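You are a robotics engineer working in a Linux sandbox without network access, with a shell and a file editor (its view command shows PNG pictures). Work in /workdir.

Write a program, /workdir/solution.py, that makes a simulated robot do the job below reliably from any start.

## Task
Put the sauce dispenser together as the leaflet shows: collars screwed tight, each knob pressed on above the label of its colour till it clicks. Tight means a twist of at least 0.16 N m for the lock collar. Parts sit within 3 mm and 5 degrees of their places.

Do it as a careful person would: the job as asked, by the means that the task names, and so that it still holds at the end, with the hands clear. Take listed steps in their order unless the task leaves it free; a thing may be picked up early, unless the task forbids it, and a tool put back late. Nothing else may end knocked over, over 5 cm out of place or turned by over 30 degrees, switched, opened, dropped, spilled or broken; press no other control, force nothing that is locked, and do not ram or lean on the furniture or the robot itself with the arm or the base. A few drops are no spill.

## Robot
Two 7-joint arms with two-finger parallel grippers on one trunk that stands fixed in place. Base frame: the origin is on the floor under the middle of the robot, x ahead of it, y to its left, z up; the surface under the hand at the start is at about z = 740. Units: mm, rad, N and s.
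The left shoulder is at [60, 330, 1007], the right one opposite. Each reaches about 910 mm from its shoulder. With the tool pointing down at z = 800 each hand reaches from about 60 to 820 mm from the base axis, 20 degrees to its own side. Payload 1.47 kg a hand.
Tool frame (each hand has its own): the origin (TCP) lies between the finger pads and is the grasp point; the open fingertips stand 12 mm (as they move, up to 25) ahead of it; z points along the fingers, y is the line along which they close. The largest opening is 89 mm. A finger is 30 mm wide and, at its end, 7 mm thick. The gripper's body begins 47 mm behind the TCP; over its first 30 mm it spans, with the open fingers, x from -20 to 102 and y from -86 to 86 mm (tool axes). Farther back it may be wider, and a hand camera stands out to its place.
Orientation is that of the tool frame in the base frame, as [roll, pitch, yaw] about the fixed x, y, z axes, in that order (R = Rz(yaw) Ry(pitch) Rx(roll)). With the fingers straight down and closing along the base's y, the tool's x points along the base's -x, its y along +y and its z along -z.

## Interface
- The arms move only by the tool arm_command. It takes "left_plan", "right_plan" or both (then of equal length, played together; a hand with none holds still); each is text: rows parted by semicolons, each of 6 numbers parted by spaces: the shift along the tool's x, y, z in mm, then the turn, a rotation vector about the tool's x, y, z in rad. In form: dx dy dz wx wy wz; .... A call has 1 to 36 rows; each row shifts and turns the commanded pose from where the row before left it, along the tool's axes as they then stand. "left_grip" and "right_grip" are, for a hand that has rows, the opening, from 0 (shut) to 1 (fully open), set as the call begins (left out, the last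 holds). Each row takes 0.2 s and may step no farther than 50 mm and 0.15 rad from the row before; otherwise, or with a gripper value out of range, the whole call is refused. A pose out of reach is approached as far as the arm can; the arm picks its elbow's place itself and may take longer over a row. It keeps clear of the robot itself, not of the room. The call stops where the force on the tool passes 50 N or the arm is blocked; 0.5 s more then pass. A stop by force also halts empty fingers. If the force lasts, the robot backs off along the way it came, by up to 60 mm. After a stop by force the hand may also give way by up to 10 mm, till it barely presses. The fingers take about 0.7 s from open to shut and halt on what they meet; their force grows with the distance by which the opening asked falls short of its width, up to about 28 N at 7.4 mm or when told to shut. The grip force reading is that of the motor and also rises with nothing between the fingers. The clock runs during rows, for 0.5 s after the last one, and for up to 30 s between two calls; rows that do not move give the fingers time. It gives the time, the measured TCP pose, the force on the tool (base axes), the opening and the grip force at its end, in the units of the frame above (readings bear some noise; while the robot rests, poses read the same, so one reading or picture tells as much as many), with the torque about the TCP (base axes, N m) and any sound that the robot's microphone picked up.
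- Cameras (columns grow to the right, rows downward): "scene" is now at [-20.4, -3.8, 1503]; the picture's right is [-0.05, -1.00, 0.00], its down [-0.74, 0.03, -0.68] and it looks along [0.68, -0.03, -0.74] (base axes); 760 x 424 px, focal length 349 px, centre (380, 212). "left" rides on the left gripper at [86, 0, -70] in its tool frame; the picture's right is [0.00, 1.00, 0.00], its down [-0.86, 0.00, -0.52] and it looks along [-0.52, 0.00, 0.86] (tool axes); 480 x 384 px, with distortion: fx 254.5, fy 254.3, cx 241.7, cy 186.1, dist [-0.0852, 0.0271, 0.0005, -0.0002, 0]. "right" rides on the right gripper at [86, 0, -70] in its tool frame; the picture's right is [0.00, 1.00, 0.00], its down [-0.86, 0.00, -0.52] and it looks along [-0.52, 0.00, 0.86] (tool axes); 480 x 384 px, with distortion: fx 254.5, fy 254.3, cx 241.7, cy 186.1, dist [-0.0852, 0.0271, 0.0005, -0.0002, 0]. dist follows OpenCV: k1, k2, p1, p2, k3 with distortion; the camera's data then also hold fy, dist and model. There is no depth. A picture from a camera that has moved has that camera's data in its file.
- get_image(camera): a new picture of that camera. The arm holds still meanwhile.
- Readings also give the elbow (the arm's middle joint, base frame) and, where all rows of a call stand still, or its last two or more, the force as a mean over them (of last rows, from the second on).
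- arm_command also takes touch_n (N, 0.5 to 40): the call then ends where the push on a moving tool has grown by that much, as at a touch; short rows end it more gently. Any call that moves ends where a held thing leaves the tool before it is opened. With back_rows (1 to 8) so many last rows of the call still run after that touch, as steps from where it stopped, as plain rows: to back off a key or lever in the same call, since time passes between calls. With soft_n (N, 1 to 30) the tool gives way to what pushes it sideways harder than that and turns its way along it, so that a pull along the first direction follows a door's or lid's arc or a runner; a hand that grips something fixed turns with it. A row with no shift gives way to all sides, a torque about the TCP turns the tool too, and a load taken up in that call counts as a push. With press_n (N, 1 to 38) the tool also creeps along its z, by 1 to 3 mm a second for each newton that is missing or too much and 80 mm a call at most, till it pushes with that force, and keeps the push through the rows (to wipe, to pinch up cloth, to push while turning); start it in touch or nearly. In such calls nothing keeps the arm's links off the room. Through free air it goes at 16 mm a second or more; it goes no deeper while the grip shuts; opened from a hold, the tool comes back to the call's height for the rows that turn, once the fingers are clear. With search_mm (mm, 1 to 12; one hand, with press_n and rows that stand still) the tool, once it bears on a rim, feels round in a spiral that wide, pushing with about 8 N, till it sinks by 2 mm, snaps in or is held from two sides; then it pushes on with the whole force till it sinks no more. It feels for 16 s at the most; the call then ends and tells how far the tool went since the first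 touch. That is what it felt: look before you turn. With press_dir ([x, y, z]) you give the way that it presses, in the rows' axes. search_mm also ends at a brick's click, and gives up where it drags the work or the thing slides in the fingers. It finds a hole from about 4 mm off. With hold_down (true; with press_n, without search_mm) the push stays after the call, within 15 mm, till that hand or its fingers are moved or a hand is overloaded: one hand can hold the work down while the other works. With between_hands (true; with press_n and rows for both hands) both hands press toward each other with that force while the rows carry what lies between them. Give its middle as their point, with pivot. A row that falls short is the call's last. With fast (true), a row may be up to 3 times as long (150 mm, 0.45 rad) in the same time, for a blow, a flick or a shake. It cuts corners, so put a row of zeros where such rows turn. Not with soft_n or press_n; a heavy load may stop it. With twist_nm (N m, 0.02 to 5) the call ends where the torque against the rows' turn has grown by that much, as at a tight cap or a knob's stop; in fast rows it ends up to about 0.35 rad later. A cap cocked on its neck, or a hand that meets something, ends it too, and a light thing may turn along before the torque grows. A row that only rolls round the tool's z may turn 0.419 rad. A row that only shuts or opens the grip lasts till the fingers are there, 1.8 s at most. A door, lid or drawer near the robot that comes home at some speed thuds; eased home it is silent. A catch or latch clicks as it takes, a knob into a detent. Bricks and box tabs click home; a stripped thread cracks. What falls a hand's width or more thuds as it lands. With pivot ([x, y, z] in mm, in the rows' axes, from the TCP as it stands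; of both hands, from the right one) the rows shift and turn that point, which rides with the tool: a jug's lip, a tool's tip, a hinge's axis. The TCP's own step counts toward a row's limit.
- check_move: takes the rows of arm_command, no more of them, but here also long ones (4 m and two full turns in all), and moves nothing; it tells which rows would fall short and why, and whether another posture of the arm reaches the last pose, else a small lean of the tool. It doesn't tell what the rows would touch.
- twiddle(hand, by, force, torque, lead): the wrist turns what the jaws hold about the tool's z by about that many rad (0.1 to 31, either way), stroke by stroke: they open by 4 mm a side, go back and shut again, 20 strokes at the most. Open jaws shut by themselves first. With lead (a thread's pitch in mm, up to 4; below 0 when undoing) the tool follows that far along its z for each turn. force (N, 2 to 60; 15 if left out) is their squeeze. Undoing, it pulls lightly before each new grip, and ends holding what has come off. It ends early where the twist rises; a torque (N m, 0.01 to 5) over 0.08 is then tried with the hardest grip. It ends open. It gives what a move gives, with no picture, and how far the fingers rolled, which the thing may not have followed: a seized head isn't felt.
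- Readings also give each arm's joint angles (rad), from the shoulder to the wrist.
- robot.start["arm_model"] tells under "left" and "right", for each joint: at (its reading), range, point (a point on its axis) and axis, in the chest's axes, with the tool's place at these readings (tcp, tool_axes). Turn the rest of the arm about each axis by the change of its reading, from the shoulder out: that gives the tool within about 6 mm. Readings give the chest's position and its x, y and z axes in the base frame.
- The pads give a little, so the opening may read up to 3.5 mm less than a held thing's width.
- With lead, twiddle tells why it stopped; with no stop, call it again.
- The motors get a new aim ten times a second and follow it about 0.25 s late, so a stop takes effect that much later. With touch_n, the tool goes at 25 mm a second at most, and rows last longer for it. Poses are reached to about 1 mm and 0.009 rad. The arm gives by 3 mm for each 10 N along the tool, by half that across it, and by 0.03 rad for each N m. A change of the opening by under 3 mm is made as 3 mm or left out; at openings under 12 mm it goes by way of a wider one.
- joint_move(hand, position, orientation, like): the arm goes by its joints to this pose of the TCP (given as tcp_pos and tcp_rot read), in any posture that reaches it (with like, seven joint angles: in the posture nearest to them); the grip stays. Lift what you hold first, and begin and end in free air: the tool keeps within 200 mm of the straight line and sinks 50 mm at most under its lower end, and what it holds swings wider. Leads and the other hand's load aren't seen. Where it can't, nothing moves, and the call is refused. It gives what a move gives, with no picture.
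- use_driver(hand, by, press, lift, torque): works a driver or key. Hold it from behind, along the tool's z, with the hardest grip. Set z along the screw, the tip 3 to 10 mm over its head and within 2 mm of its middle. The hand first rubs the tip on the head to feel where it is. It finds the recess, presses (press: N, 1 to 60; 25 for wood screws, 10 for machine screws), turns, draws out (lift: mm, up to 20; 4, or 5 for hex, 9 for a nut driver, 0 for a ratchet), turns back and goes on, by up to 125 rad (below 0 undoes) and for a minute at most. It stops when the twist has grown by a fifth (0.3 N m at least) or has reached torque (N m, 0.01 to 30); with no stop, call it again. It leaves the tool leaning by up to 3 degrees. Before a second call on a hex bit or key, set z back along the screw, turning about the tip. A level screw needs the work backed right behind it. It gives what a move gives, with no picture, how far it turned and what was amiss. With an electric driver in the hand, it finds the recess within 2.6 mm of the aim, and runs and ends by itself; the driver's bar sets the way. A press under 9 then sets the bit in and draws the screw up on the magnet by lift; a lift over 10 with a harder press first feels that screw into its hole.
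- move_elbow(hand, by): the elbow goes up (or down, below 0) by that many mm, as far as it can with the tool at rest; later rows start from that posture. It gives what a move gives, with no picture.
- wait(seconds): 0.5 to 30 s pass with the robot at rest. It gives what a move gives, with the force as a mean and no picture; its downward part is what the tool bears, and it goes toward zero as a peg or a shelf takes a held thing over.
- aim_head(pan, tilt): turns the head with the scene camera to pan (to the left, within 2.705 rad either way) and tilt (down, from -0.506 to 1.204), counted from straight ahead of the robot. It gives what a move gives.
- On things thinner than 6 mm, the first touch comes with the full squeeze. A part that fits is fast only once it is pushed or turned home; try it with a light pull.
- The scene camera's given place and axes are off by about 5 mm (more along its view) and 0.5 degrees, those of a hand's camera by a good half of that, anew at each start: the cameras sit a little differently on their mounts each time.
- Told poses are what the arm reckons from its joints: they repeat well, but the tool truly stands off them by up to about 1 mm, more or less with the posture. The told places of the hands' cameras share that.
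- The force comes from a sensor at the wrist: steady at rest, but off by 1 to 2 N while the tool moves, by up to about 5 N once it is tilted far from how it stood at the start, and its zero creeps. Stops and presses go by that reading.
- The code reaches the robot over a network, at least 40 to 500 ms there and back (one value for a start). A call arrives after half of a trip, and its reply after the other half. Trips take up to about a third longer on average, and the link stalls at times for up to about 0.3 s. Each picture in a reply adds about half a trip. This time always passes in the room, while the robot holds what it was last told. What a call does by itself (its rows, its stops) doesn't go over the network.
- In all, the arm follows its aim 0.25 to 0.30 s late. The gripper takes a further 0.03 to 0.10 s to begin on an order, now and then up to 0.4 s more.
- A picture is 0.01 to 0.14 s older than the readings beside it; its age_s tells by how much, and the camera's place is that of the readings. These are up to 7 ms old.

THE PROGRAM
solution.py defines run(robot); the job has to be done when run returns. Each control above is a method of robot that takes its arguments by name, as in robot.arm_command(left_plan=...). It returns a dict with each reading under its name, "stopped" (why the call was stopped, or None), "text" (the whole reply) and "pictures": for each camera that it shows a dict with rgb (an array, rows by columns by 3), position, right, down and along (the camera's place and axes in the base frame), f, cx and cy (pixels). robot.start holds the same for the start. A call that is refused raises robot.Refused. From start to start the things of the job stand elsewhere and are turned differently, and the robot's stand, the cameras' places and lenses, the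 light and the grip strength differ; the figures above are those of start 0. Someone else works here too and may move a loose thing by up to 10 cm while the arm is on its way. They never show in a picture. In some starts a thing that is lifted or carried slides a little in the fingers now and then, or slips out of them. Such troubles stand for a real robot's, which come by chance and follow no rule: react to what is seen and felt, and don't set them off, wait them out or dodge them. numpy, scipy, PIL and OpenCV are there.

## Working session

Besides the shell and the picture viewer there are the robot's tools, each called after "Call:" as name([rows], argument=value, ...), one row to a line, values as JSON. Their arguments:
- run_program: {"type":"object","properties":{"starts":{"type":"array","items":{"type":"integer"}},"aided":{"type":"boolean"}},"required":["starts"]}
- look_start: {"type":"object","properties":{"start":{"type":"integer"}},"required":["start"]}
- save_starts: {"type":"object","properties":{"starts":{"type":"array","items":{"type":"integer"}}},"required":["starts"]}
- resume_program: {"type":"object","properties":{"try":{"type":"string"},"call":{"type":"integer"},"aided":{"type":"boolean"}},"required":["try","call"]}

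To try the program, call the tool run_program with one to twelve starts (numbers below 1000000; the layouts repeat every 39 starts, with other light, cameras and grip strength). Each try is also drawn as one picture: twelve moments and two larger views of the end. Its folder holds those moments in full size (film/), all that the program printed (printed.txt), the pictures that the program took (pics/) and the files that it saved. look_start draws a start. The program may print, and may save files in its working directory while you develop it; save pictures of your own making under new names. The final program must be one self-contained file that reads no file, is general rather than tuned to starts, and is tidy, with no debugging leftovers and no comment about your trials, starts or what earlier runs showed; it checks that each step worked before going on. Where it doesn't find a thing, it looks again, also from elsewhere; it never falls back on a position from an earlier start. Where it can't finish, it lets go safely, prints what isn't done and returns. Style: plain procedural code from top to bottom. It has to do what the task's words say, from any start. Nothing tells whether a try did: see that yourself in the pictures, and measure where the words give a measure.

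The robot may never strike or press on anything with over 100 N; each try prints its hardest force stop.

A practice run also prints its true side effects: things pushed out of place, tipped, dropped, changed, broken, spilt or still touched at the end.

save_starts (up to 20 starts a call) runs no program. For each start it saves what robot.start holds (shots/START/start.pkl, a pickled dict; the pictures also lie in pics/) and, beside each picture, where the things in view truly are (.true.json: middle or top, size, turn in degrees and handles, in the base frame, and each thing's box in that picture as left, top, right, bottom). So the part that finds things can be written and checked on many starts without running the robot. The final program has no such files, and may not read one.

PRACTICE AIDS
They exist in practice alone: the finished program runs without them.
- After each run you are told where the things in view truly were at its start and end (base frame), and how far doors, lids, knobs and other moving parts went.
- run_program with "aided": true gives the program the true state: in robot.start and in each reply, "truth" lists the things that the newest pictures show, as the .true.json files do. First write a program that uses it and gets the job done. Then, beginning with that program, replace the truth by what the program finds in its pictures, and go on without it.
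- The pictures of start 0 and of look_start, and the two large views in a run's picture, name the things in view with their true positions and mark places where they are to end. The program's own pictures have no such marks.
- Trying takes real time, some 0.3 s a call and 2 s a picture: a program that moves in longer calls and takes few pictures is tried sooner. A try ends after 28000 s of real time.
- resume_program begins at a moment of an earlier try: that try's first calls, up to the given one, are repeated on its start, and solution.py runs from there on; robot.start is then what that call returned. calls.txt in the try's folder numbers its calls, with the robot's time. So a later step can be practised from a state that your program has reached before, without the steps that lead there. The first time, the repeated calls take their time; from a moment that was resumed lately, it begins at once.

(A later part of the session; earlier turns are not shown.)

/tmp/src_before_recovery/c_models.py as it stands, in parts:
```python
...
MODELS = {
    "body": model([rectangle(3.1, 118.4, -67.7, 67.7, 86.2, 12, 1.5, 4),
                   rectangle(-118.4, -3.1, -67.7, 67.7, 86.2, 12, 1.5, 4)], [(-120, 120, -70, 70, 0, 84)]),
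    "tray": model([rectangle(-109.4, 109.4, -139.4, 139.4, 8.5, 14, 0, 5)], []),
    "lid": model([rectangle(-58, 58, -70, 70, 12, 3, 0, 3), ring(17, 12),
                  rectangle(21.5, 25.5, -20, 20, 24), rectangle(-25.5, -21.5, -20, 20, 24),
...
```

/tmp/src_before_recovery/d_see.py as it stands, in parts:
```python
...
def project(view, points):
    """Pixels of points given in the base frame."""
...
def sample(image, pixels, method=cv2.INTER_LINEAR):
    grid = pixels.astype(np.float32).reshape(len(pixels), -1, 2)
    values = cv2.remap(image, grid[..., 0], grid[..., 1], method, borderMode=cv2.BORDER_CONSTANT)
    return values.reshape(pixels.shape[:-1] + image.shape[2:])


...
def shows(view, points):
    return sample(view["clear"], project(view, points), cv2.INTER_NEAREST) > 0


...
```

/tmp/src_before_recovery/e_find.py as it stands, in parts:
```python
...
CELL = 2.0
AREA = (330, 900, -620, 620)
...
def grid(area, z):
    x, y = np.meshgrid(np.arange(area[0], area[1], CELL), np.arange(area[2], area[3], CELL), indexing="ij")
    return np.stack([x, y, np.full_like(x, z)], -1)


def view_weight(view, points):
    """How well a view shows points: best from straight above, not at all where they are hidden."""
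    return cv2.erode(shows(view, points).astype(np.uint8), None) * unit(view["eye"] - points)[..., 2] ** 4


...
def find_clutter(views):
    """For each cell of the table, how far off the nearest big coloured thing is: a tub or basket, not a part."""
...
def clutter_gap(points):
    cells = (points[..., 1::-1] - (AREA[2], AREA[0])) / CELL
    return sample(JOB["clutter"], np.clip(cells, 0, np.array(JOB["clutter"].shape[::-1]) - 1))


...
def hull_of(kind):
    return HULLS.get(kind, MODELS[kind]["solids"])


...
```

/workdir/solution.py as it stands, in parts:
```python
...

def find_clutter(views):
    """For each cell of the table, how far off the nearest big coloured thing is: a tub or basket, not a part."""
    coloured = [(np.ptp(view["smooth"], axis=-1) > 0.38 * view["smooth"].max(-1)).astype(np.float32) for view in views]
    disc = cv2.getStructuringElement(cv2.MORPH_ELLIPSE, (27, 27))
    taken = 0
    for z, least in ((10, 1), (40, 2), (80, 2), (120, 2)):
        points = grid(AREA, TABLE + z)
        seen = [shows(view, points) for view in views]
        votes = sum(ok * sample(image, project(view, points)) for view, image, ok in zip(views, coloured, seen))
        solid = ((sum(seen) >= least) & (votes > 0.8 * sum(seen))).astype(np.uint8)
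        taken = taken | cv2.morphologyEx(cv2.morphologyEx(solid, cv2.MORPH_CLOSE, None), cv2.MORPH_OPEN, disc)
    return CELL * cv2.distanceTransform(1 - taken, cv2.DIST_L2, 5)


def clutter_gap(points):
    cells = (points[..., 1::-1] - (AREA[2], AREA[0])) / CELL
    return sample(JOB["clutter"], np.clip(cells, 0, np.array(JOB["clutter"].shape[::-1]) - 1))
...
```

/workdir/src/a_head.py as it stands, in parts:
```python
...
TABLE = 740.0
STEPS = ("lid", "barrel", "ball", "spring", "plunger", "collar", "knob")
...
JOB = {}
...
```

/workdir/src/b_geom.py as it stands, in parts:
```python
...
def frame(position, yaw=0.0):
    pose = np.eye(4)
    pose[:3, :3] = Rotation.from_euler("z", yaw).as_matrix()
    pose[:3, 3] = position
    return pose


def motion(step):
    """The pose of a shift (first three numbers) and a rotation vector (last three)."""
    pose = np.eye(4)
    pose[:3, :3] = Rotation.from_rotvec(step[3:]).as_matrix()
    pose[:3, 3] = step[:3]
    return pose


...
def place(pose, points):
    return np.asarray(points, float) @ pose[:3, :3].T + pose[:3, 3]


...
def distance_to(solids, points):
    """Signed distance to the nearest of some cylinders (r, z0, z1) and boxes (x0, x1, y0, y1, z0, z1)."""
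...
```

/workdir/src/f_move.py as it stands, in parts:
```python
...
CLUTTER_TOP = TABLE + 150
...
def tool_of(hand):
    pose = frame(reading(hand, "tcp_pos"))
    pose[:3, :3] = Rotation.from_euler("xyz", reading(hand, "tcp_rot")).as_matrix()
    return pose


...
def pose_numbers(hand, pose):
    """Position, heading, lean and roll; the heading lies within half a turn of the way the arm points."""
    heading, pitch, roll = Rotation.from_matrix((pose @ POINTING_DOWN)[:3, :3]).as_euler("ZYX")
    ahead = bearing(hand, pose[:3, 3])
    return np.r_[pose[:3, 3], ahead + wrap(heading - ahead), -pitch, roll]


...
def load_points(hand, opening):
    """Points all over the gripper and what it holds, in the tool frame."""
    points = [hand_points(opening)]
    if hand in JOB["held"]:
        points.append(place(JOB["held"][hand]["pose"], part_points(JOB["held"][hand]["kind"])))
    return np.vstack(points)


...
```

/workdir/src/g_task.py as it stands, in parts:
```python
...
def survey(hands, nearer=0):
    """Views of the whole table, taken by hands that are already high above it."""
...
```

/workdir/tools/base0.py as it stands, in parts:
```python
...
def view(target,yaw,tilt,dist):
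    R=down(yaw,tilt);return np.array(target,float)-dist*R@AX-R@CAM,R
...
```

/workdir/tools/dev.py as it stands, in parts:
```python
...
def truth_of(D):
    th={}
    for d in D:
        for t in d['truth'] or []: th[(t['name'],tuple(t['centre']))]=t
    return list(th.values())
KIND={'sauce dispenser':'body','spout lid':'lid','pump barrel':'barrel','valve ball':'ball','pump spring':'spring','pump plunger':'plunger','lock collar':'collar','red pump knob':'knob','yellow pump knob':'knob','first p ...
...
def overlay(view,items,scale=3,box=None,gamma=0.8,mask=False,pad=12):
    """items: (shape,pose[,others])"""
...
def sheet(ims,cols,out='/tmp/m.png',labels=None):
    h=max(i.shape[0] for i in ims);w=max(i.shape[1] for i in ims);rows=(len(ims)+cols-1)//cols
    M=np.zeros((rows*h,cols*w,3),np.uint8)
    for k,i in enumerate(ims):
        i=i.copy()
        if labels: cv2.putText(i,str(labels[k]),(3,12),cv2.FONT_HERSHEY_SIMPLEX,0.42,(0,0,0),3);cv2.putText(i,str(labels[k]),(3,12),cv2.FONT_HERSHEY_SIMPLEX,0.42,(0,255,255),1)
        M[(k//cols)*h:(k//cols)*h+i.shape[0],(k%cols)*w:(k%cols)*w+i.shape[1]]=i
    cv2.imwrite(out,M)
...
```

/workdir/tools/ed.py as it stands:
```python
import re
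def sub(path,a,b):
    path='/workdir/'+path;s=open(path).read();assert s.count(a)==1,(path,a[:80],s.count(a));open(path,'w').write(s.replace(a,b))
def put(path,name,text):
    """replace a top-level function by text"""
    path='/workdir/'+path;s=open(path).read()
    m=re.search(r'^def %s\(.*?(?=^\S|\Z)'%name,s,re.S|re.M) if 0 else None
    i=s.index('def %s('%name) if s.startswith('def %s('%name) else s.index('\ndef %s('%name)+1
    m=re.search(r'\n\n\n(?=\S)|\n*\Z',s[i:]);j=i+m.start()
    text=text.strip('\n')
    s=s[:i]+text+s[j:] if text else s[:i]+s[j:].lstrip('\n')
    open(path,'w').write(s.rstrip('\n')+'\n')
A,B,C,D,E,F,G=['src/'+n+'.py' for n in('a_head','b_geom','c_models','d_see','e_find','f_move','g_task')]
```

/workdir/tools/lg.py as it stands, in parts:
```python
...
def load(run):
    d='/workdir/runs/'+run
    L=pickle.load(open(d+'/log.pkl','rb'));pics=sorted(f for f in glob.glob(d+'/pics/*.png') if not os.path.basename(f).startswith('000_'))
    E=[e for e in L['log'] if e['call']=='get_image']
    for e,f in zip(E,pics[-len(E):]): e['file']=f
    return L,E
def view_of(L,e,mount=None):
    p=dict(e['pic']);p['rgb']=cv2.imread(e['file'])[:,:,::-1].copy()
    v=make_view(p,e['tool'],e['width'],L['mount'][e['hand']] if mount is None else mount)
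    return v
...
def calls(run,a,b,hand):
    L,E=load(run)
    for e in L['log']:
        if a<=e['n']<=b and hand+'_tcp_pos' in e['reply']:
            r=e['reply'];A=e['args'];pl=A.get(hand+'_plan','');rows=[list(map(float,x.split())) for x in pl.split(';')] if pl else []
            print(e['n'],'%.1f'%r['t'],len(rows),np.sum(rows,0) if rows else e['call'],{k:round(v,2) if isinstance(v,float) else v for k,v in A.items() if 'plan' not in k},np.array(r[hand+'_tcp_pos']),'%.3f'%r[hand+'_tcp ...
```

```bash
cd /workdir && grep -E "TROUBLE|SEARCH|inspect|loose|GRASP|FOUND|STOP|CHECK|POSTURE" runs/022_start7/log.txt | cut -c1-170
```

```text
  32.9 #20 FOUND True missing []
  84.8 #42 GRASP left ('left', 'lid') [617.26, 269.17, 794.44, -0.0, -0.0, -0.0] tw 0.11 open 29
  89.7 #45   loose lid q 0.84 [676.1, 268.9, 776.2] err [1.1, 0.9, -0.8] yaw 0.0 tilt 0.0/0
 136.9 #72 GRASP right ('right', 'lid') [616.6, -327.83, 794.15, -0.0, 0.0, 0.0] tw -0.01 open 29
 141.7 #75   loose lid q 0.82 [675.8, -328.6, 776.1] err [0.8, -0.5, -0.9] yaw -0.1 tilt 0.0/0
 188.3 #101 GRASP right ('right', 'barrel') [710.23, -214.92, 859.37, 0.72, -0.0, -0.0] tw 0.54 open 50
 192.9 #104   loose barrel q 0.67 [709.4, -215.1, 799.1] err [-0.6, -0.1, 0.1] yaw 0.3 tilt 0.0/0
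 234.8 #129 GRASP left ('left', 'barrel') [711.02, 155.7, 859.68, -0.8, 0.0, 0.0] tw -0.54 open 50
 239.0 #132   loose barrel q 0.05 none
 243.4 #135   loose barrel q 0.17 none
 243.4 #135 TROUBLE in ('measure_from_above',) the barrel is not where it was
 287.9 #154   loose barrel q 0.70 [702.1, 140.1, 800.3] err [0.1, 0.1, 1.3] yaw 0.3 tilt 0.0/0
 287.9 #154   inspect ('left', 'barrel') [702.7, 140.5, 800.3] True
 287.9 #154 SEARCHED ('left', 'barrel') True [702.1, 140.1, 800.3] err [0.1, 0.1, 1.3] yaw 0.3 tilt 0.0/0
 287.9 #155 GRASP left ('left', 'barrel') [702.08, 140.09, 859.79, -0.65, 0.0, 0.0] tw -0.36 open 50
 295.7 #158   loose barrel q 0.69 [702.0, 140.7, 799.2] err [-0.0, 0.7, 0.2] yaw 0.2 tilt 0.0/0
 333.3 #182 GRASP left ('left', 'ball') [472.0, 354.4, 766.95, 2.04, -0.0, 0.0] tw 1.98 open 32
 343.4 #185   loose ball q 0.56 [470.5, 354.4, 748.0] err [0.5, 0.4, -0.0] yaw 0.0 tilt 0.0/0
 373.6 #202 GRASP right ('right', 'ball') [453.0, -337.82, 766.95, -0.02, -0.0, 0.0] tw 0.00 open 32
 377.5 #205   loose ball q 0.45 [462.1, -339.9, 747.9] err [0.1, 0.1, -0.1] yaw 0.0 tilt 0.0/0
 402.7 #222   loose spring q 0.64 [565.0, -209.9, 764.3] err [-0.0, 0.1, 0.3] yaw 0.0 tilt 0.0/0
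 402.7 #223 GRASP right ('right', 'spring') [564.98, -209.94, 791.23, 0.23, -0.0, 0.0] tw 0.00 open 41
 407.9 #226   loose spring q 0.50 [565.2, -210.1, 764.1] err [0.2, -0.1, 0.1] yaw 0.0 tilt 0.0/0
 443.3 #248   loose spring q 0.12 none
 443.3 #248 TROUBLE in ('measure_from_above',) the spring is not where it was
 489.6 #269 POSTURE left True [0.22, 0.2, -0.55, 1.57, 0.1, 1.4, -0.34]
 493.3 #272   loose spring q 0.64 [568.9, 154.7, 764.6] err [0.9, -0.3, 0.6] yaw 0.0 tilt 0.0/0
 493.3 #272   inspect ('left', 'spring') [568.8, 155.2, 764.3] True
 493.3 #272 SEARCHED ('left', 'spring') True [568.9, 154.7, 764.6] err [0.9, -0.3, 0.6] yaw 0.0 tilt 0.0/0
 497.3 #275   loose spring q 0.62 [568.7, 155.4, 764.7] err [0.7, 0.4, 0.7] yaw 0.0 tilt 0.0/0
 497.3 #276 GRASP left ('left', 'spring') [568.7, 155.4, 791.55, -0.69, 0.0, -0.0] tw -0.36 open 41
 502.7 #279   loose spring q 0.54 [568.4, 155.4, 764.8] err [0.4, 0.4, 0.8] yaw 0.0 tilt 0.0/0
 528.6 #296 GRASP left ('left', 'plunger') [635.71, 155.82, 831.16, -0.29, 0.0, 0.0] tw 0.00 open 29
 532.9 #299   loose plunger q 0.16 none
 535.7 #302   loose plunger q 0.14 none
 535.7 #302 TROUBLE in ('measure_from_above',) the plunger is not where it was
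 573.1 #321   loose plunger q 0.69 [627.1, 145.3, 792.0] err [1.1, 1.3, 1.0] yaw 0.0 tilt 0.0/0
 573.1 #321   inspect ('left', 'plunger') [627.0, 144.4, 792.0] True
 573.1 #321 SEARCHED ('left', 'plunger') True [627.1, 145.3, 792.0] err [1.1, 1.3, 1.0] yaw 0.0 tilt 0.0/0
 573.1 #322 GRASP left ('left', 'plunger') [627.13, 145.34, 831.33, -0.31, 0.0, 0.0] tw 0.00 open 29
 579.5 #325   loose plunger q 0.65 [626.6, 144.7, 791.8] err [0.6, 0.7, 0.8] yaw 0.0 tilt 0.0/0
 614.9 #346 GRASP right ('right', 'plunger') [499.85, -190.49, 832.16, 0.31, -0.0, 0.0] tw 0.00 open 29
 619.0 #349   loose plunger q 0.59 [499.8, -191.0, 792.2] err [-0.2, -0.0, 1.2] yaw 0.0 tilt 0.0/0
 645.3 #365 GRASP right ('right', 'collar') [515.84, -256.72, 769.92, 0.16, -0.0, 0.0] tw 0.00 open 60
 650.1 #368   loose collar q 0.59 [517.1, -258.1, 753.2] err [1.1, -1.1, 1.2] yaw 0.0 tilt 0.0/0
 724.8 #404 STOP stopped in row 21 (right hand): the torque grew by the amount asked; the commanded pose is now the measured one
 753.4 #419 GRASP left ('left', 'collar') [534.78, 377.63, 765.94, 1.18, -0.0, -0.0] tw 1.08 open 60
 758.1 #422   loose collar q 0.70 [534.5, 377.4, 749.5] err [0.5, 1.4, 1.5] yaw 0.0 tilt 0.0/0
 763.5 #426 TROUBLE in ('pick_up',) the jaws did not close on the collar
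 800.4 #445   loose collar q 0.74 [534.6, 377.0, 749.0] err [0.6, 1.0, 1.0] yaw 0.0 tilt 0.0/0
 800.4 #445   inspect ('left', 'collar') [534.9, 377.6, 749.1] True
 800.4 #445 SEARCHED ('left', 'collar') True [534.6, 377.0, 749.0] err [0.6, 1.0, 1.0] yaw 0.0 tilt 0.0/0
 800.4 #446 GRASP left ('left', 'collar') [534.6, 376.99, 765.97, 1.18, 0.0, 0.0] tw 1.08 open 60
 806.8 #449   loose collar q 0.71 [534.6, 377.3, 749.4] err [0.6, 1.3, 1.4] yaw 0.0 tilt 0.0/0
 812.1 #453 TROUBLE in ('pick_up',) the jaws did not close on the collar
 855.1 #474 POSTURE left True [0.22, 0.2, -0.55, 1.57, 0.1, 1.4, -0.34]
 859.2 #477   loose collar q 0.58 [701.7, 139.9, 751.6] err [210.7, 129.9, -112.4] yaw 0.0 tilt 0.0/0
 859.2 #477   inspect ('left', 'collar') [702.1, 139.7, 757.2] True
 859.2 #477 SEARCHED ('left', 'collar') True [702.5, 140.0, 753.9] err [211.5, 130.0, -110.1] yaw 0.0 tilt 169.8/0
 862.2 #480   loose collar q 0.76 [702.1, 139.9, 753.5] err [211.1, 129.9, -110.5] yaw 0.0 tilt 169.8/0
 862.2 #480 GRASP left ('left', 'collar') none
 862.2 #480 GRASP right ('left', 'collar') none
 862.2 #480 TROUBLE in ('pick_up',) there is no room to grip the collar
 902.0 #499   loose collar q 0.74 [534.5, 377.1, 749.2] err [0.5, 1.1, 1.2] yaw 0.0 tilt 0.0/0
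 902.0 #499   inspect ('left', 'collar') [535.3, 377.5, 749.8] True
 902.0 #499 SEARCHED ('left', 'collar') True [534.5, 377.1, 749.2] err [0.5, 1.1, 1.2] yaw 0.0 tilt 0.0/0
 902.0 #500 GRASP left ('left', 'collar') [534.48, 377.07, 766.13, 1.18, 0.0, 0.0] tw 1.08 open 60
 908.3 #503   loose collar q 0.70 [534.4, 377.3, 749.2] err [0.4, 1.3, 1.2] yaw 0.0 tilt 0.0/0
 913.7 #507 TROUBLE in ('pick_up',) the jaws did not close on the collar
 949.5 #526   inspect ('left', 'collar') [702.5, 140.7, 756.1] False
 953.7 #529   loose collar q 0.75 [534.3, 377.1, 749.3] err [0.3, 1.1, 1.3] yaw 0.0 tilt 0.0/0
 953.7 #529   inspect ('left', 'collar') [534.9, 377.4, 749.6] True
 953.7 #529 SEARCHED ('left', 'collar') True [534.3, 377.1, 749.3] err [0.3, 1.1, 1.3] yaw 0.0 tilt 0.0/0
 953.7 #530 GRASP left ('left', 'collar') [534.27, 377.11, 766.26, 1.18, 0.0, 0.0] tw 1.08 open 60
 959.8 #533   loose collar q 0.70 [534.7, 377.2, 749.5] err [0.7, 1.2, 1.5] yaw 0.0 tilt 0.0/0
 965.2 #537 TROUBLE in ('pick_up',) the jaws did not close on the collar
1002.1 #556   loose collar q 0.75 [534.5, 376.7, 749.1] err [0.5, 0.7, 1.1] yaw 0.0 tilt 0.0/0
1002.1 #556   inspect ('left', 'collar') [534.8, 377.7, 749.5] True
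1002.1 #556 SEARCHED ('left', 'collar') True [534.5, 376.7, 749.1] err [0.5, 0.7, 1.1] yaw 0.0 tilt 0.0/0
1002.1 #557 GRASP left ('left', 'collar') [534.52, 376.67, 766.04, 1.18, 0.0, 0.0] tw 1.08 open 60
1015.4 #562 POSTURE left True [0.21, 0.2, -0.54, 1.56, 0.1, 1.41, -0.34]
1019.5 #565   loose collar q 0.71 [534.4, 377.6, 749.2] err [0.4, 1.6, 1.2] yaw 0.0 tilt 0.0/0
1025.0 #569 TROUBLE in ('pick_up',) the jaws did not close on the collar
```

```bash
cd /workdir && cat > /tmp/t3.py <<'EOF'
exec(open('/workdir/tools/lg.py').read())
L,E=load('022_start7')
last=None
for e in E:
    for t in e['reply']['truth']:
        if t['name']=='first pump tray' and (last is None or np.linalg.norm(np.array(t['centre'])-last)>1.5):
            last=np.array(t['centre']);print(e['n'],e['stage'][-2:],t['centre'],t.get('yaw'))
calls('022_start7',420,426,'left')
calls('022_start7',45,52,'left')
e=[e for e in E if e['n']==422][0];v=view_of(L,e)
print(e['things']['left','tray'][:3,3])
sheet([overlay(v,[(MODELS['collar'],e['things']['left','collar']),(MODELS['tray'],e['things']['left','tray'])],scale=2)],1)
EOF
python3 /tmp/t3.py | cut -c1-220
```

```text
4 [] [620.0, 225.0, 753.0] -90.0
52 [('insert', 'left', 'lid'), ('approach', 'left', 'lid')] [615.0, 214.0, 753.0] -93.0
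421 758.1 14 [-72.49  58.07 254.14   0.     0.    -1.18] {'left_grip': 0.68} [534.9 377.8 805.6] 1.180 F [0.1 0.1 0. ] T0.02 w 60.3  
423 759.8 1 [-0.51 -0.26 11.17  0.    0.    0.  ] {} [534.7 377.6 796.9] 1.176 F [-1.5  0.4  4.4] T0.00 w 60.8  
424 761.1 7 [-0.06 -0.32 30.47  0.    0.    0.  ] {'touch_n': 5} [535.1 377.2 796.4] 1.178 F [0.2 0.  0.1] T0.02 w 60.8 stopped in row 2 (left hand):  
425 762.4 2 [0. 0. 0. 0. 0. 0.] {'left_grip': 0.68} [534.9 377.4 796.6] 1.178 F [ 0.   0.1 -0.3] T0.03 w 60.3  
426 763.5 1 [-0.19 -0.36 -9.83  0.    0.   -0.  ] {} [533.3 377.3 805.8] 1.187 F [-0.1  0.2 -0.2] T0.03 w 60.3  
46 91.3 1 [ 0.1   0.37 12.22  0.    0.    0.  ] {} [617.6 269.  842.2] 0.000 F [-0.1  0.2  0.2] T0.02 w 28.9  
47 94.2 10 [ 0.    0.08 47.62  0.    0.    0.  ] {'touch_n': 5} [617.8 268.4 793.2] 0.002 F [-0.1  0.3  0.3] T0.02 w 28.9  
48 95.7 2 [0. 0. 0. 0. 0. 0.] {'left_grip': 0.0} [617.7 268.5 793.5] 0.002 F [0.6 0.3 0.2] T0.05 w 12.0  
49 97.6 4 [  0.     0.01 -35.     0.     0.     0.  ] {} [618.2 268.7 828.3] 0.002 F [ 0.   0.3 -1.8] T0.00 w 12.0  
51 104.8 29 [197.81 112.28 -73.27  -0.     0.     2.2 ] {} [620.1 -12.1 901.8] -2.199 F [ 0.4  0.4 -1.8] T0.02 w 12.0  
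[620.01 224.34 740.  ]
```

View /tmp/m.png

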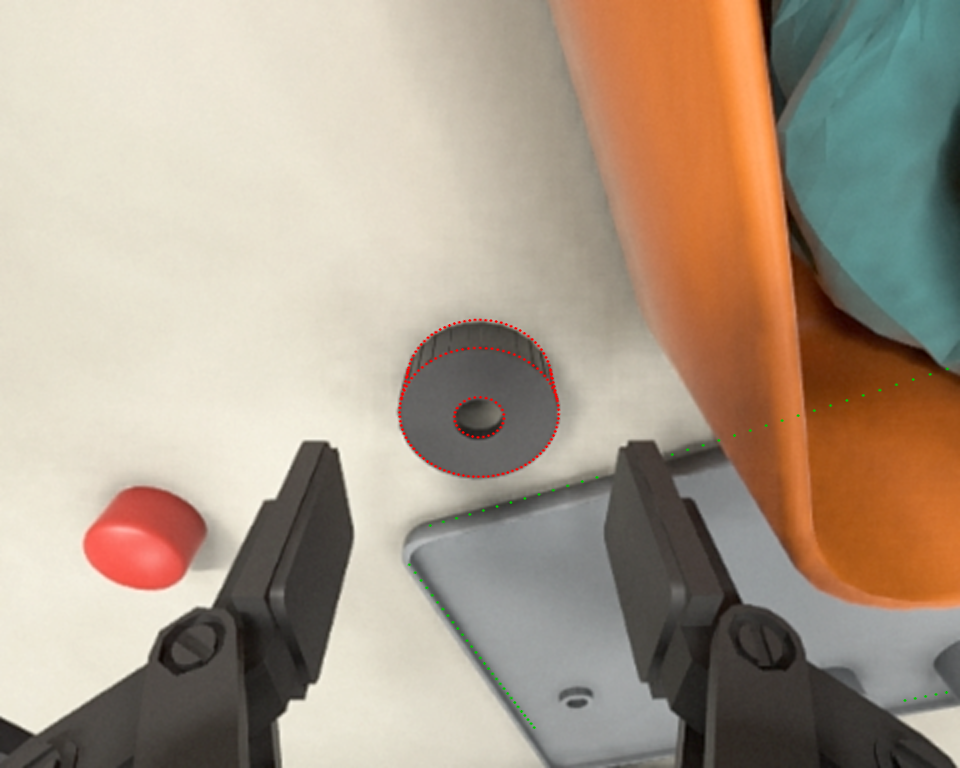

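```bash
cd /workdir && cat > /tmp/t3.py <<'EOF'
exec(open('/workdir/tools/lg.py').read())
L,E=load('022_start7')
log={e['n']:e for e in L['log']}
e45=[e for e in E if e['n']==45][0];e52=[e for e in E if e['n']==52][0]
JOB.update(things=dict(e52['things']),held={'left':e52['held']},reading=log[49]['reply'])
JOB['clutter']=find_clutter([view_of(L,e) for e in E[:12]])
T=tool_of('left');pts=load_points('left',12)
rows=[list(map(float,x.split())) for x in log[51]['args']['left_plan'].split(';')]
for r in rows:
    T=T@motion(np.array(r));P=place(T,pts)
    g={k:distance_to(hull_of(k[1]),place(np.linalg.inv(p),P)).min() for k,p in JOB['things'].items()}
    k=min(g,key=g.get);print(np.round(pose_numbers('left',T),2),k,'%.0f'%g[k],'clutter %.0f'%np.hypot(clutter_gap(P),np.maximum(P[:,2]-CLUTTER_TOP,0)).min())
for e in (e45,e52):
    print([(t['name'],t['centre']) for t in e['reply']['truth'] if KIND.get(t['name']) in('barrel','plunger','spring','tray') and t['centre'][1]>0])
print([t for t in e45['reply']['truth'] if 'basket' in t['name']])
ims=[overlay(view_of(L,e),[],scale=1) for e in (e45,e52)]
C=(JOB['clutter']<1).astype(np.uint8)*255
ims.append(cv2.cvtColor(C[::-1,::-1].copy(),cv2.COLOR_GRAY2BGR))
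ys,xs=np.nonzero(C[:,310:]);print('left clutter x',330+2*ys.min(),330+2*ys.max(),'y',2*xs.min(),2*xs.max())
sheet(ims,2)
EOF
python3 /tmp/t3.py | cut -c1-400
```

```text
[618.2  268.7  843.73   0.     0.     0.  ] ('left', 'barrel') 35 clutter 77
[618.2  268.7  869.44   0.     0.     0.  ] ('left', 'barrel') 35 clutter 77
[618.2  268.7  895.16   0.     0.     0.  ] ('left', 'barrel') 38 clutter 77
[618.2  268.7  920.87   0.     0.     0.  ] ('left', 'barrel') 42 clutter 77
[618.2 268.7 936.3   0.    0.    0. ] ('left', 'barrel') 50 clutter 77
[618.23 266.55 936.3   -0.01   0.     0.  ] ('left', 'barrel') 47 clutter 80
[618.31 260.83 936.3   -0.06   0.     0.  ] ('left', 'barrel') 40 clutter 89
[618.45 251.53 936.3   -0.13   0.     0.  ] ('left', 'barrel') 33 clutter 103
[618.63 238.64 936.3   -0.23   0.     0.  ] ('left', 'barrel') 32 clutter 119
[618.86 222.9  936.3   -0.36   0.     0.  ] ('left', 'barrel') 32 clutter 133
[619.08 207.16 936.3   -0.48   0.     0.  ] ('left', 'barrel') 32 clutter 149
[619.31 191.41 936.3   -0.6    0.     0.  ] ('left', 'barrel') 32 clutter 166
[619.54 175.67 936.3   -0.73   0.     0.  ] ('left', 'barrel') 32 clutter 184
[619.77 159.93 936.3   -0.85   0.     0.  ] ('left', 'barrel') 32 clutter 202
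[620.   144.18 936.3   -0.97   0.     0.  ] ('left', 'barrel') 32 clutter 222
[620.23 128.44 936.31  -1.1    0.     0.  ] ('left', 'barrel') 37 clutter 242
[620.46 112.7  936.31  -1.22   0.     0.  ] ('left', 'barrel') 40 clutter 263
[620.69  96.95 936.31  -1.34   0.     0.  ] ('left', 'barrel') 46 clutter 280
[620.92  81.21 936.31  -1.47   0.     0.  ] ('left', 'barrel') 58 clutter 294
[621.15  65.47 936.31  -1.59   0.     0.  ] ('', 'body') 60 clutter 310
[621.38  49.72 936.31  -1.71   0.     0.  ] ('', 'body') 60 clutter 326
[621.62  33.98 936.31  -1.84   0.     0.  ] ('', 'body') 60 clutter 341
[621.85  18.24 936.31  -1.96   0.     0.  ] ('', 'body') 60 clutter 325
[622.04   5.36 936.31  -2.06   0.     0.  ] ('', 'body') 60 clutter 311
[622.18  -3.95 936.32  -2.14   0.     0.  ] ('', 'body') 60 clutter 302
[622.26  -9.67 936.32  -2.18   0.     0.  ] ('', 'body') 60 clutter 296
[622.3  -11.82 936.32  -2.2    0.     0.  ] ('', 'body') 60 clutter 294
[622.3  -11.82 918.92  -2.2    0.     0.  ] ('', 'body') 42 clutter 294
[622.29 -11.82 901.51  -2.2    0.     0.  ] ('', 'body') 25 clutter 294
[('pump barrel', [710.0, 155.0, 799.0]), ('pump spring', [576.0, 163.0, 764.0]), ('pump plunger', [635.0, 155.0, 791.0]), ('first pump tray', [620.0, 225.0, 753.0])]
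[('pump barrel', [702.0, 140.0, 799.0]), ('pump spring', [568.0, 155.0, 764.0]), ('pump plunger', [626.0, 144.0, 791.0]), ('first pump tray', [615.0, 214.0, 753.0])]
[{'name': 'laundry basket', 'centre': [730.0, 467.0, 782.0], 'size': [220.0, 290.0, 85.0], 'yaw': -90.0, 'tilt': 0, 'foot_top_z': [740.0, 825.0]}]
left clutter x 660 898 y 392 618
```

View /tmp/m.png

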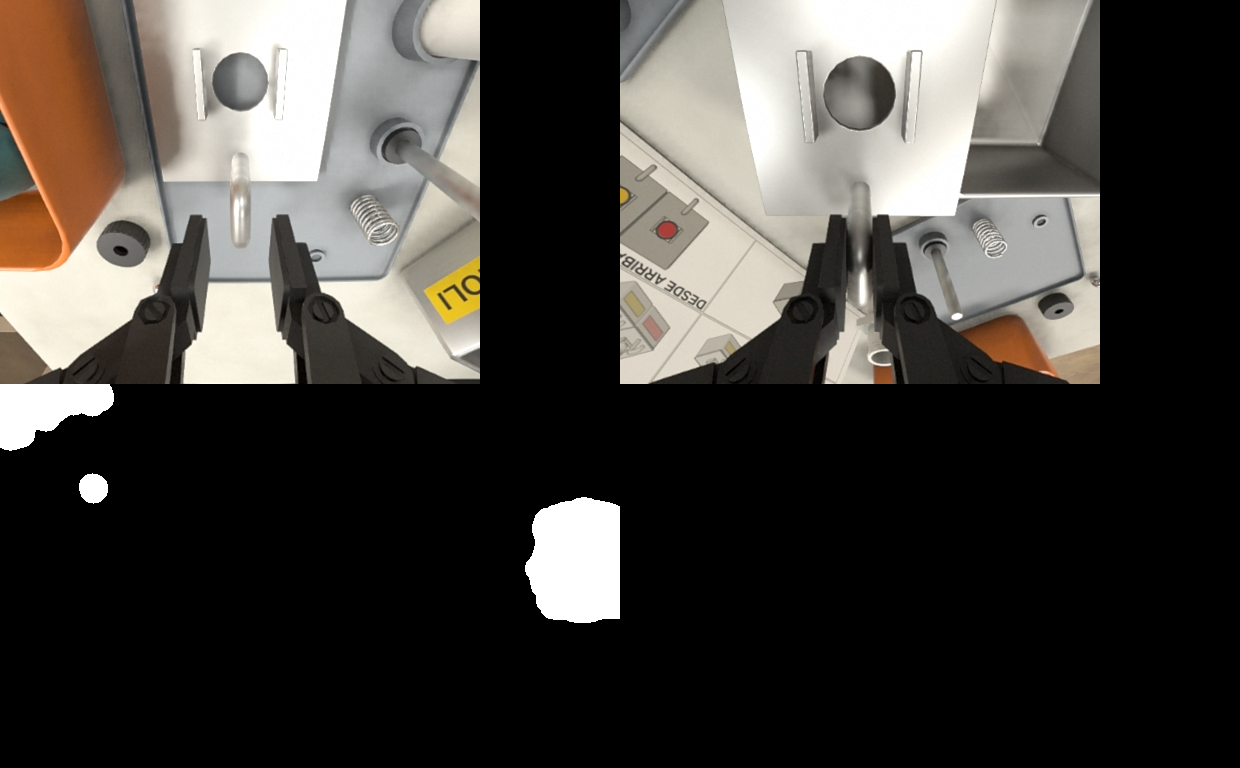

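```bash
cd /workdir && grep -E "held lid" runs/022_start7/log.txt | head -3; python3 - <<'EOF'
import pickle
L=pickle.load(open('/workdir/runs/022_start7/log.pkl','rb'))['log']
plan=[e for e in L if e['n']==51][0]['args']['left_plan']
open('/workdir/solution.py','w').write('''
PLAN=%r
def run(robot):
    rows=PLAN.split(';')
    def show(tag):
        t=robot.get_image(camera='scene')['truth']
        print(tag,[(x['name'][:9],x['centre'],x.get('tilt')) for x in t if x['name'] in('first pump tray','spout lid') and x['centre'][1]>-100])
    show('start')
    for a,b in((0,3),(3,5),(5,9),(9,13),(13,18),(18,29)):
        robot.arm_command(left_plan=';'.join(rows[a:b]));show(b)
'''%plan)
EOF
sed -n 44,52p runs/022_start7/calls.txt
```

```text
 104.8 #52   held lid q 0.77 err [-0.1, -1.1, -0.1] yaw -0.2 tilt 2.8/3
 112.4 #58   held lid q 0.78 err [0.4, -0.4, 0.1] yaw 0.1 tilt 0.4/0
 157.1 #82   held lid q 0.74 err [-0.9, -1.1, -0.0] yaw 0.2 tilt 0.4/0
44 89.7 s arm_command
45 90.0 s get_image
46 91.3 s arm_command
47 94.2 s arm_command
48 95.7 s arm_command
49 97.6 s arm_command
50 98.1 s check_move
51 104.8 s arm_command
52 105.2 s get_image
```

Call:
resume_program(try="022_start7", call=50, aided=true)

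```text
start 7: the program ran to its end; ended at 113 s after 13 calls; force stops 0; side effects: pump lid0 is still touched; picture: runs/023_start7/film.png
truly, at the start (base frame, mm): sauce dispenser middle [562.0, -29.0, 784.0], turned 145.0 degrees; spout lid middle [661.0, 268.0, 777.0], turned -90.0 degrees; pump barrel middle [710.0, 155.0, 799.0], turned -90.0 degrees; valve ball middle [470.0, 354.0, 748.0], turned 92.0 degrees; pump spring middle [576.0, 163.0, 764.0], turned 106.0 degrees; pump plunger middle [635.0, 155.0, 791.0], turned -90.0 degrees; spout lid middle [661.0, -328.0, 777.0], turned -90.0 degrees; pump barrel middle [710.0, -215.0, 799.0], turned -90.0 degrees; valve ball middle [462.0, -340.0, 748.0], turned 111.0 degrees; pump spring middle [565.0, -210.0, 764.0], turned -90.0 degrees; pump plunger middle [500.0, -191.0, 791.0], turned -75.0 degrees; lock collar middle [534.0, 376.0, 748.0], turned -1.0 degrees; red pump knob middle [399.0, 367.0, 751.0], turned 129.0 degrees; lock collar middle [516.0, -257.0, 752.0], turned 5.0 degrees; yellow pump knob middle [530.0, -360.0, 755.0], turned -90.0 degrees
truly, at the end (base frame, mm): sauce dispenser middle [539.0, -26.0, 784.0], turned 144.0 degrees; spout lid middle [593.0, -50.0, 871.0], turned 144.0 degrees; pump barrel middle [705.0, 147.0, 801.0], turned -90.0 degrees; valve ball middle [470.0, 354.0, 748.0], turned 92.0 degrees; pump spring middle [576.0, 163.0, 764.0], turned 106.0 degrees; pump plunger middle [635.0, 155.0, 791.0], turned -90.0 degrees; spout lid middle [661.0, -328.0, 777.0], turned -90.0 degrees; pump barrel middle [710.0, -215.0, 799.0], turned -90.0 degrees; valve ball middle [462.0, -340.0, 748.0], turned 111.0 degrees; pump spring middle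 [565.0, -210.0, 764.0], turned -90.0 degrees; pump plunger middle [500.0, -191.0, 791.0], turned -75.0 degrees; lock collar middle [534.0, 376.0, 748.0], turned -1.0 degrees; red pump knob middle [399.0, 367.0, 751.0], turned 129.0 degrees; lock collar middle [516.0, -257.0, 752.0], turned 5.0 degrees; yellow pump knob middle [530.0, -360.0, 755.0], turned -90.0 degrees; leaflet middle [880.0, 16.0, 873.0], turned -89.0 degrees
start [('spout lid', [661.0, 268.0, 812.0], 0), ('first pum', [620.0, 225.0, 753.0], 0)]
3 [('spout lid', [661.0, 268.0, 879.0], 0), ('first pum', [620.0, 225.0, 753.0], 0)]
5 [('spout lid', [660.0, 268.0, 919.0], 0), ('first pum', [620.0, 225.0, 753.0], 0)]
9 [('spout lid', [659.0, 228.0, 920.0], 0), ('first pum', [620.0, 225.0, 753.0], 0)]
13 [('spout lid', [651.0, 146.0, 901.0], 14), ('first pum', [620.0, 225.0, 753.0], 0)]
18 [('spout lid', [629.0, 53.0, 901.0], 14), ('first pum', [620.0, 225.0, 753.0], 0)]
29 [('spout lid', [593.0, -50.0, 871.0], 8)]
```

```bash
cd /workdir && cat > /tmp/t4.py <<'EOF'
exec(open('/workdir/tools/lg.py').read())
import os,collections
seen={}
for d in sorted(glob.glob('/workdir/runs/0*_start*')):
    s=int(d.split('start')[1])%39
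    if os.path.exists(d+'/log.pkl'):
        L=pickle.load(open(d+'/log.pkl','rb'))
        if not isinstance(L,dict): continue
        E=[e for e in L['log'] if e['call']=='get_image'][:12]
        T=[t for e in E for t in e['reply'].get('truth') or []]
    elif os.path.exists(d+'/survey.pkl'):
        T=truth_of(pickle.load(open(d+'/survey.pkl','rb')))
    else: continue
    if T: seen[s]=(os.path.basename(d),list({(t['name'],tuple(t['centre'])):t for t in T}.values()))
for s in sorted(seen):
    run,T=seen[s];out=[]
    P=[t for t in T if KIND.get(t['name']) in STEPS]
    for t in T:
        if t['name'] not in KIND and t['name']!='leaflet' and 'size' in t:
            B=frame(t['centre'],np.radians(t.get('yaw',0)));h=np.array(t['size'])/2
            g=[(distance_to([(-h[0],h[0],-h[1],h[1],-999,999)],place(np.linalg.inv(B),[p['centre']]))[0],KIND[p['name']]) for p in P]
            out.append('%s(h%.0f) %.0f %s'%(t['name'],t['size'][2],*min(g)))
    print(run,out)
EOF
python3 /tmp/t4.py
```

```text
021_start0 ['cane basket(h40) 72 knob']
021_start1 ['cane basket(h40) 51 collar']
019_start2 ['laundry basket(h85) 69 knob']
018_start3 ['laundry basket(h85) 103 lid']
021_start4 ['cane basket(h40) 92 ball']
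018_start5 []
018_start6 ['cane basket(h40) 49 knob']
022_start7 ['cane basket(h40) 61 knob']
018_start8 ['cane basket(h40) 93 lid']
020_start9 ['cane basket(h40) 50 knob', 'laundry basket(h85) 89 lid']
017_start10 ['cane basket(h40) 93 lid', 'laundry basket(h85) 64 collar']
021_start11 ['cane basket(h40) 46 collar']
017_start12 ['cane basket(h40) 53 collar']
021_start13 ['laundry basket(h85) 59 knob']
018_start14 ['cane basket(h40) 92 ball']
021_start15 []
021_start16 []
022_start17 ['laundry basket(h85) 79 knob']
021_start18 []
018_start19 ['cane basket(h40) 93 lid', 'laundry basket(h85) 89 lid']
021_start20 ['cane basket(h40) 93 lid']
013_start21 []
020_start22 ['cane basket(h40) 58 knob']
012_start23 ['cane basket(h40) 39 ball']
021_start24 ['cane basket(h40) 44 knob']
013_start25 ['cane basket(h40) 45 knob']
013_start29 []
013_start33 ['cane basket(h40) 93 knob']
018_start34 []
013_start37 ['cane basket(h40) 93 lid']
013_start38 ['cane basket(h40) 37 ball']
```

```bash
cd /workdir && cat > tools/clut.py <<'EOF'
exec(open('/workdir/tools/lg.py').read())
import sys
def mosaic(V,z):
    P=grid(AREA,z);w=[view_weight(v,P) for v in V]
    return (sum(x[...,None]*sample(v['smooth'],project(v,P)) for x,v in zip(w,V))/(sum(w)[...,None]+1e-6)).astype(np.uint8)
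def show(runs,finder,cols=2):
    ims=[]
    for run in runs:
        L,E=load(run);E=E[:12];V=[view_of(L,e) for e in E]
        im=mosaic(V,TABLE+30)[:,:,::-1].copy();C=(finder(V)<1).astype(np.uint8)
        im[(C>0)&(cv2.erode(C,None)==0)]=(255,0,255)
        EE=[e for e in L['log'] if e['call']=='get_image']
        for t in {t['name']:t for e in EE[::-1] for t in e['reply'].get('truth') or [] if 'basket' in t['name']}.values():
            B=frame(t['centre'],np.radians(t.get('yaw',0)));h=np.array(t['size'])/2
            q=place(B,[(-h[0],-h[1],0),(h[0],-h[1],0),(h[0],h[1],0),(-h[0],h[1],0)])
            cv2.polylines(im,[np.int32(np.c_[(q[:,1]-AREA[2])/2,(q[:,0]-AREA[0])/2])],True,(0,255,0))
        ims.append(im[::-1,::-1].copy())
    sheet(ims,cols,labels=runs)
RUNS=['022_start7','022_start17','018_start3','020_start9','017_start10','021_start13','018_start19','021_start24']
if __name__=='__main__': show(RUNS,find_clutter)
EOF
python3 tools/clut.py
```

```text
(no output)
```

View /tmp/m.png

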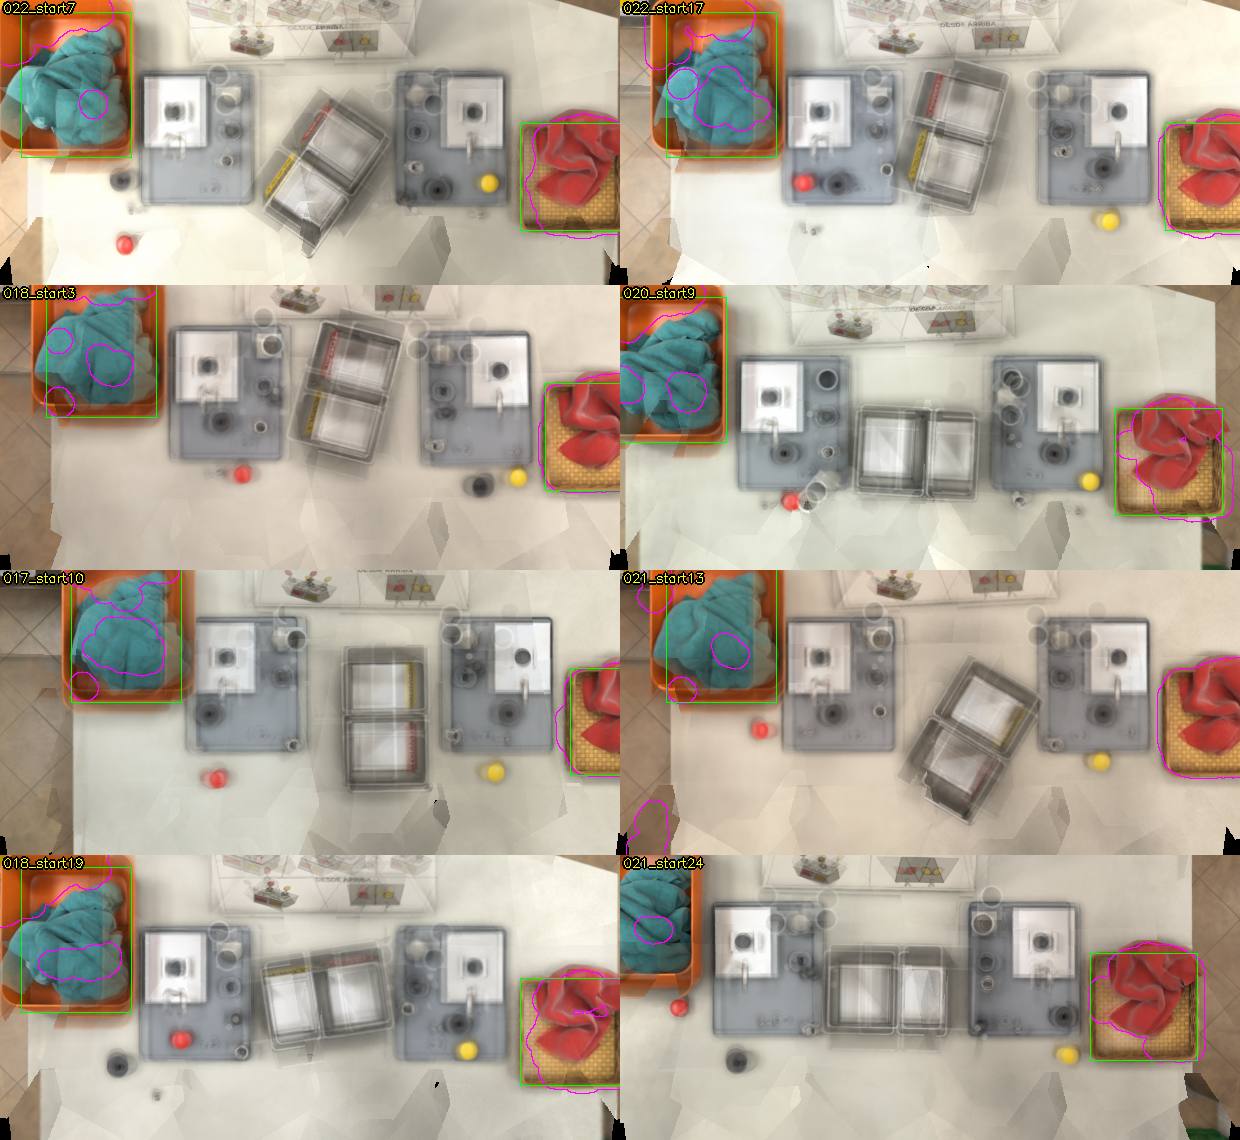

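```bash
cd /workdir && cat > /tmp/e3.py <<'EOF'
exec(open('/workdir/tools/ed.py').read())
put(E,'find_clutter','''
def find_clutter(views):
    """For each cell of the table, how far off the nearest big coloured thing is: a tub or basket, not a part."""
    white = np.median([view["smooth"][::8, ::8] for view in views], axis=(0, 1, 2))
    coloured = [np.ptp(view["smooth"] / white, axis=-1) > 0.28 * (view["smooth"] / white).max(-1) for view in views]
    coloured = [cv2.morphologyEx(image.astype(np.float32), cv2.MORPH_CLOSE, np.ones((7, 7))) for image in coloured]
    disc = cv2.getStructuringElement(cv2.MORPH_ELLIPSE, (27, 27))
    taken = 0
    for z, least in ((10, 1), (40, 2), (80, 2), (120, 2)):
        points = grid(AREA, TABLE + z)
        seen = [shows(view, points) for view in views]
        votes = sum(ok * sample(image, project(view, points)) for view, image, ok in zip(views, coloured, seen))
        solid = ((sum(seen) >= least) & (votes > 0.8 * sum(seen))).astype(np.uint8)
        taken = taken | cv2.morphologyEx(cv2.morphologyEx(solid, cv2.MORPH_CLOSE, None), cv2.MORPH_OPEN, disc)
    return CELL * cv2.distanceTransform(1 - taken, cv2.DIST_L2, 5)
''')
EOF
python3 /tmp/e3.py; python3 tools/clut.py
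```

```text
(no output)
```

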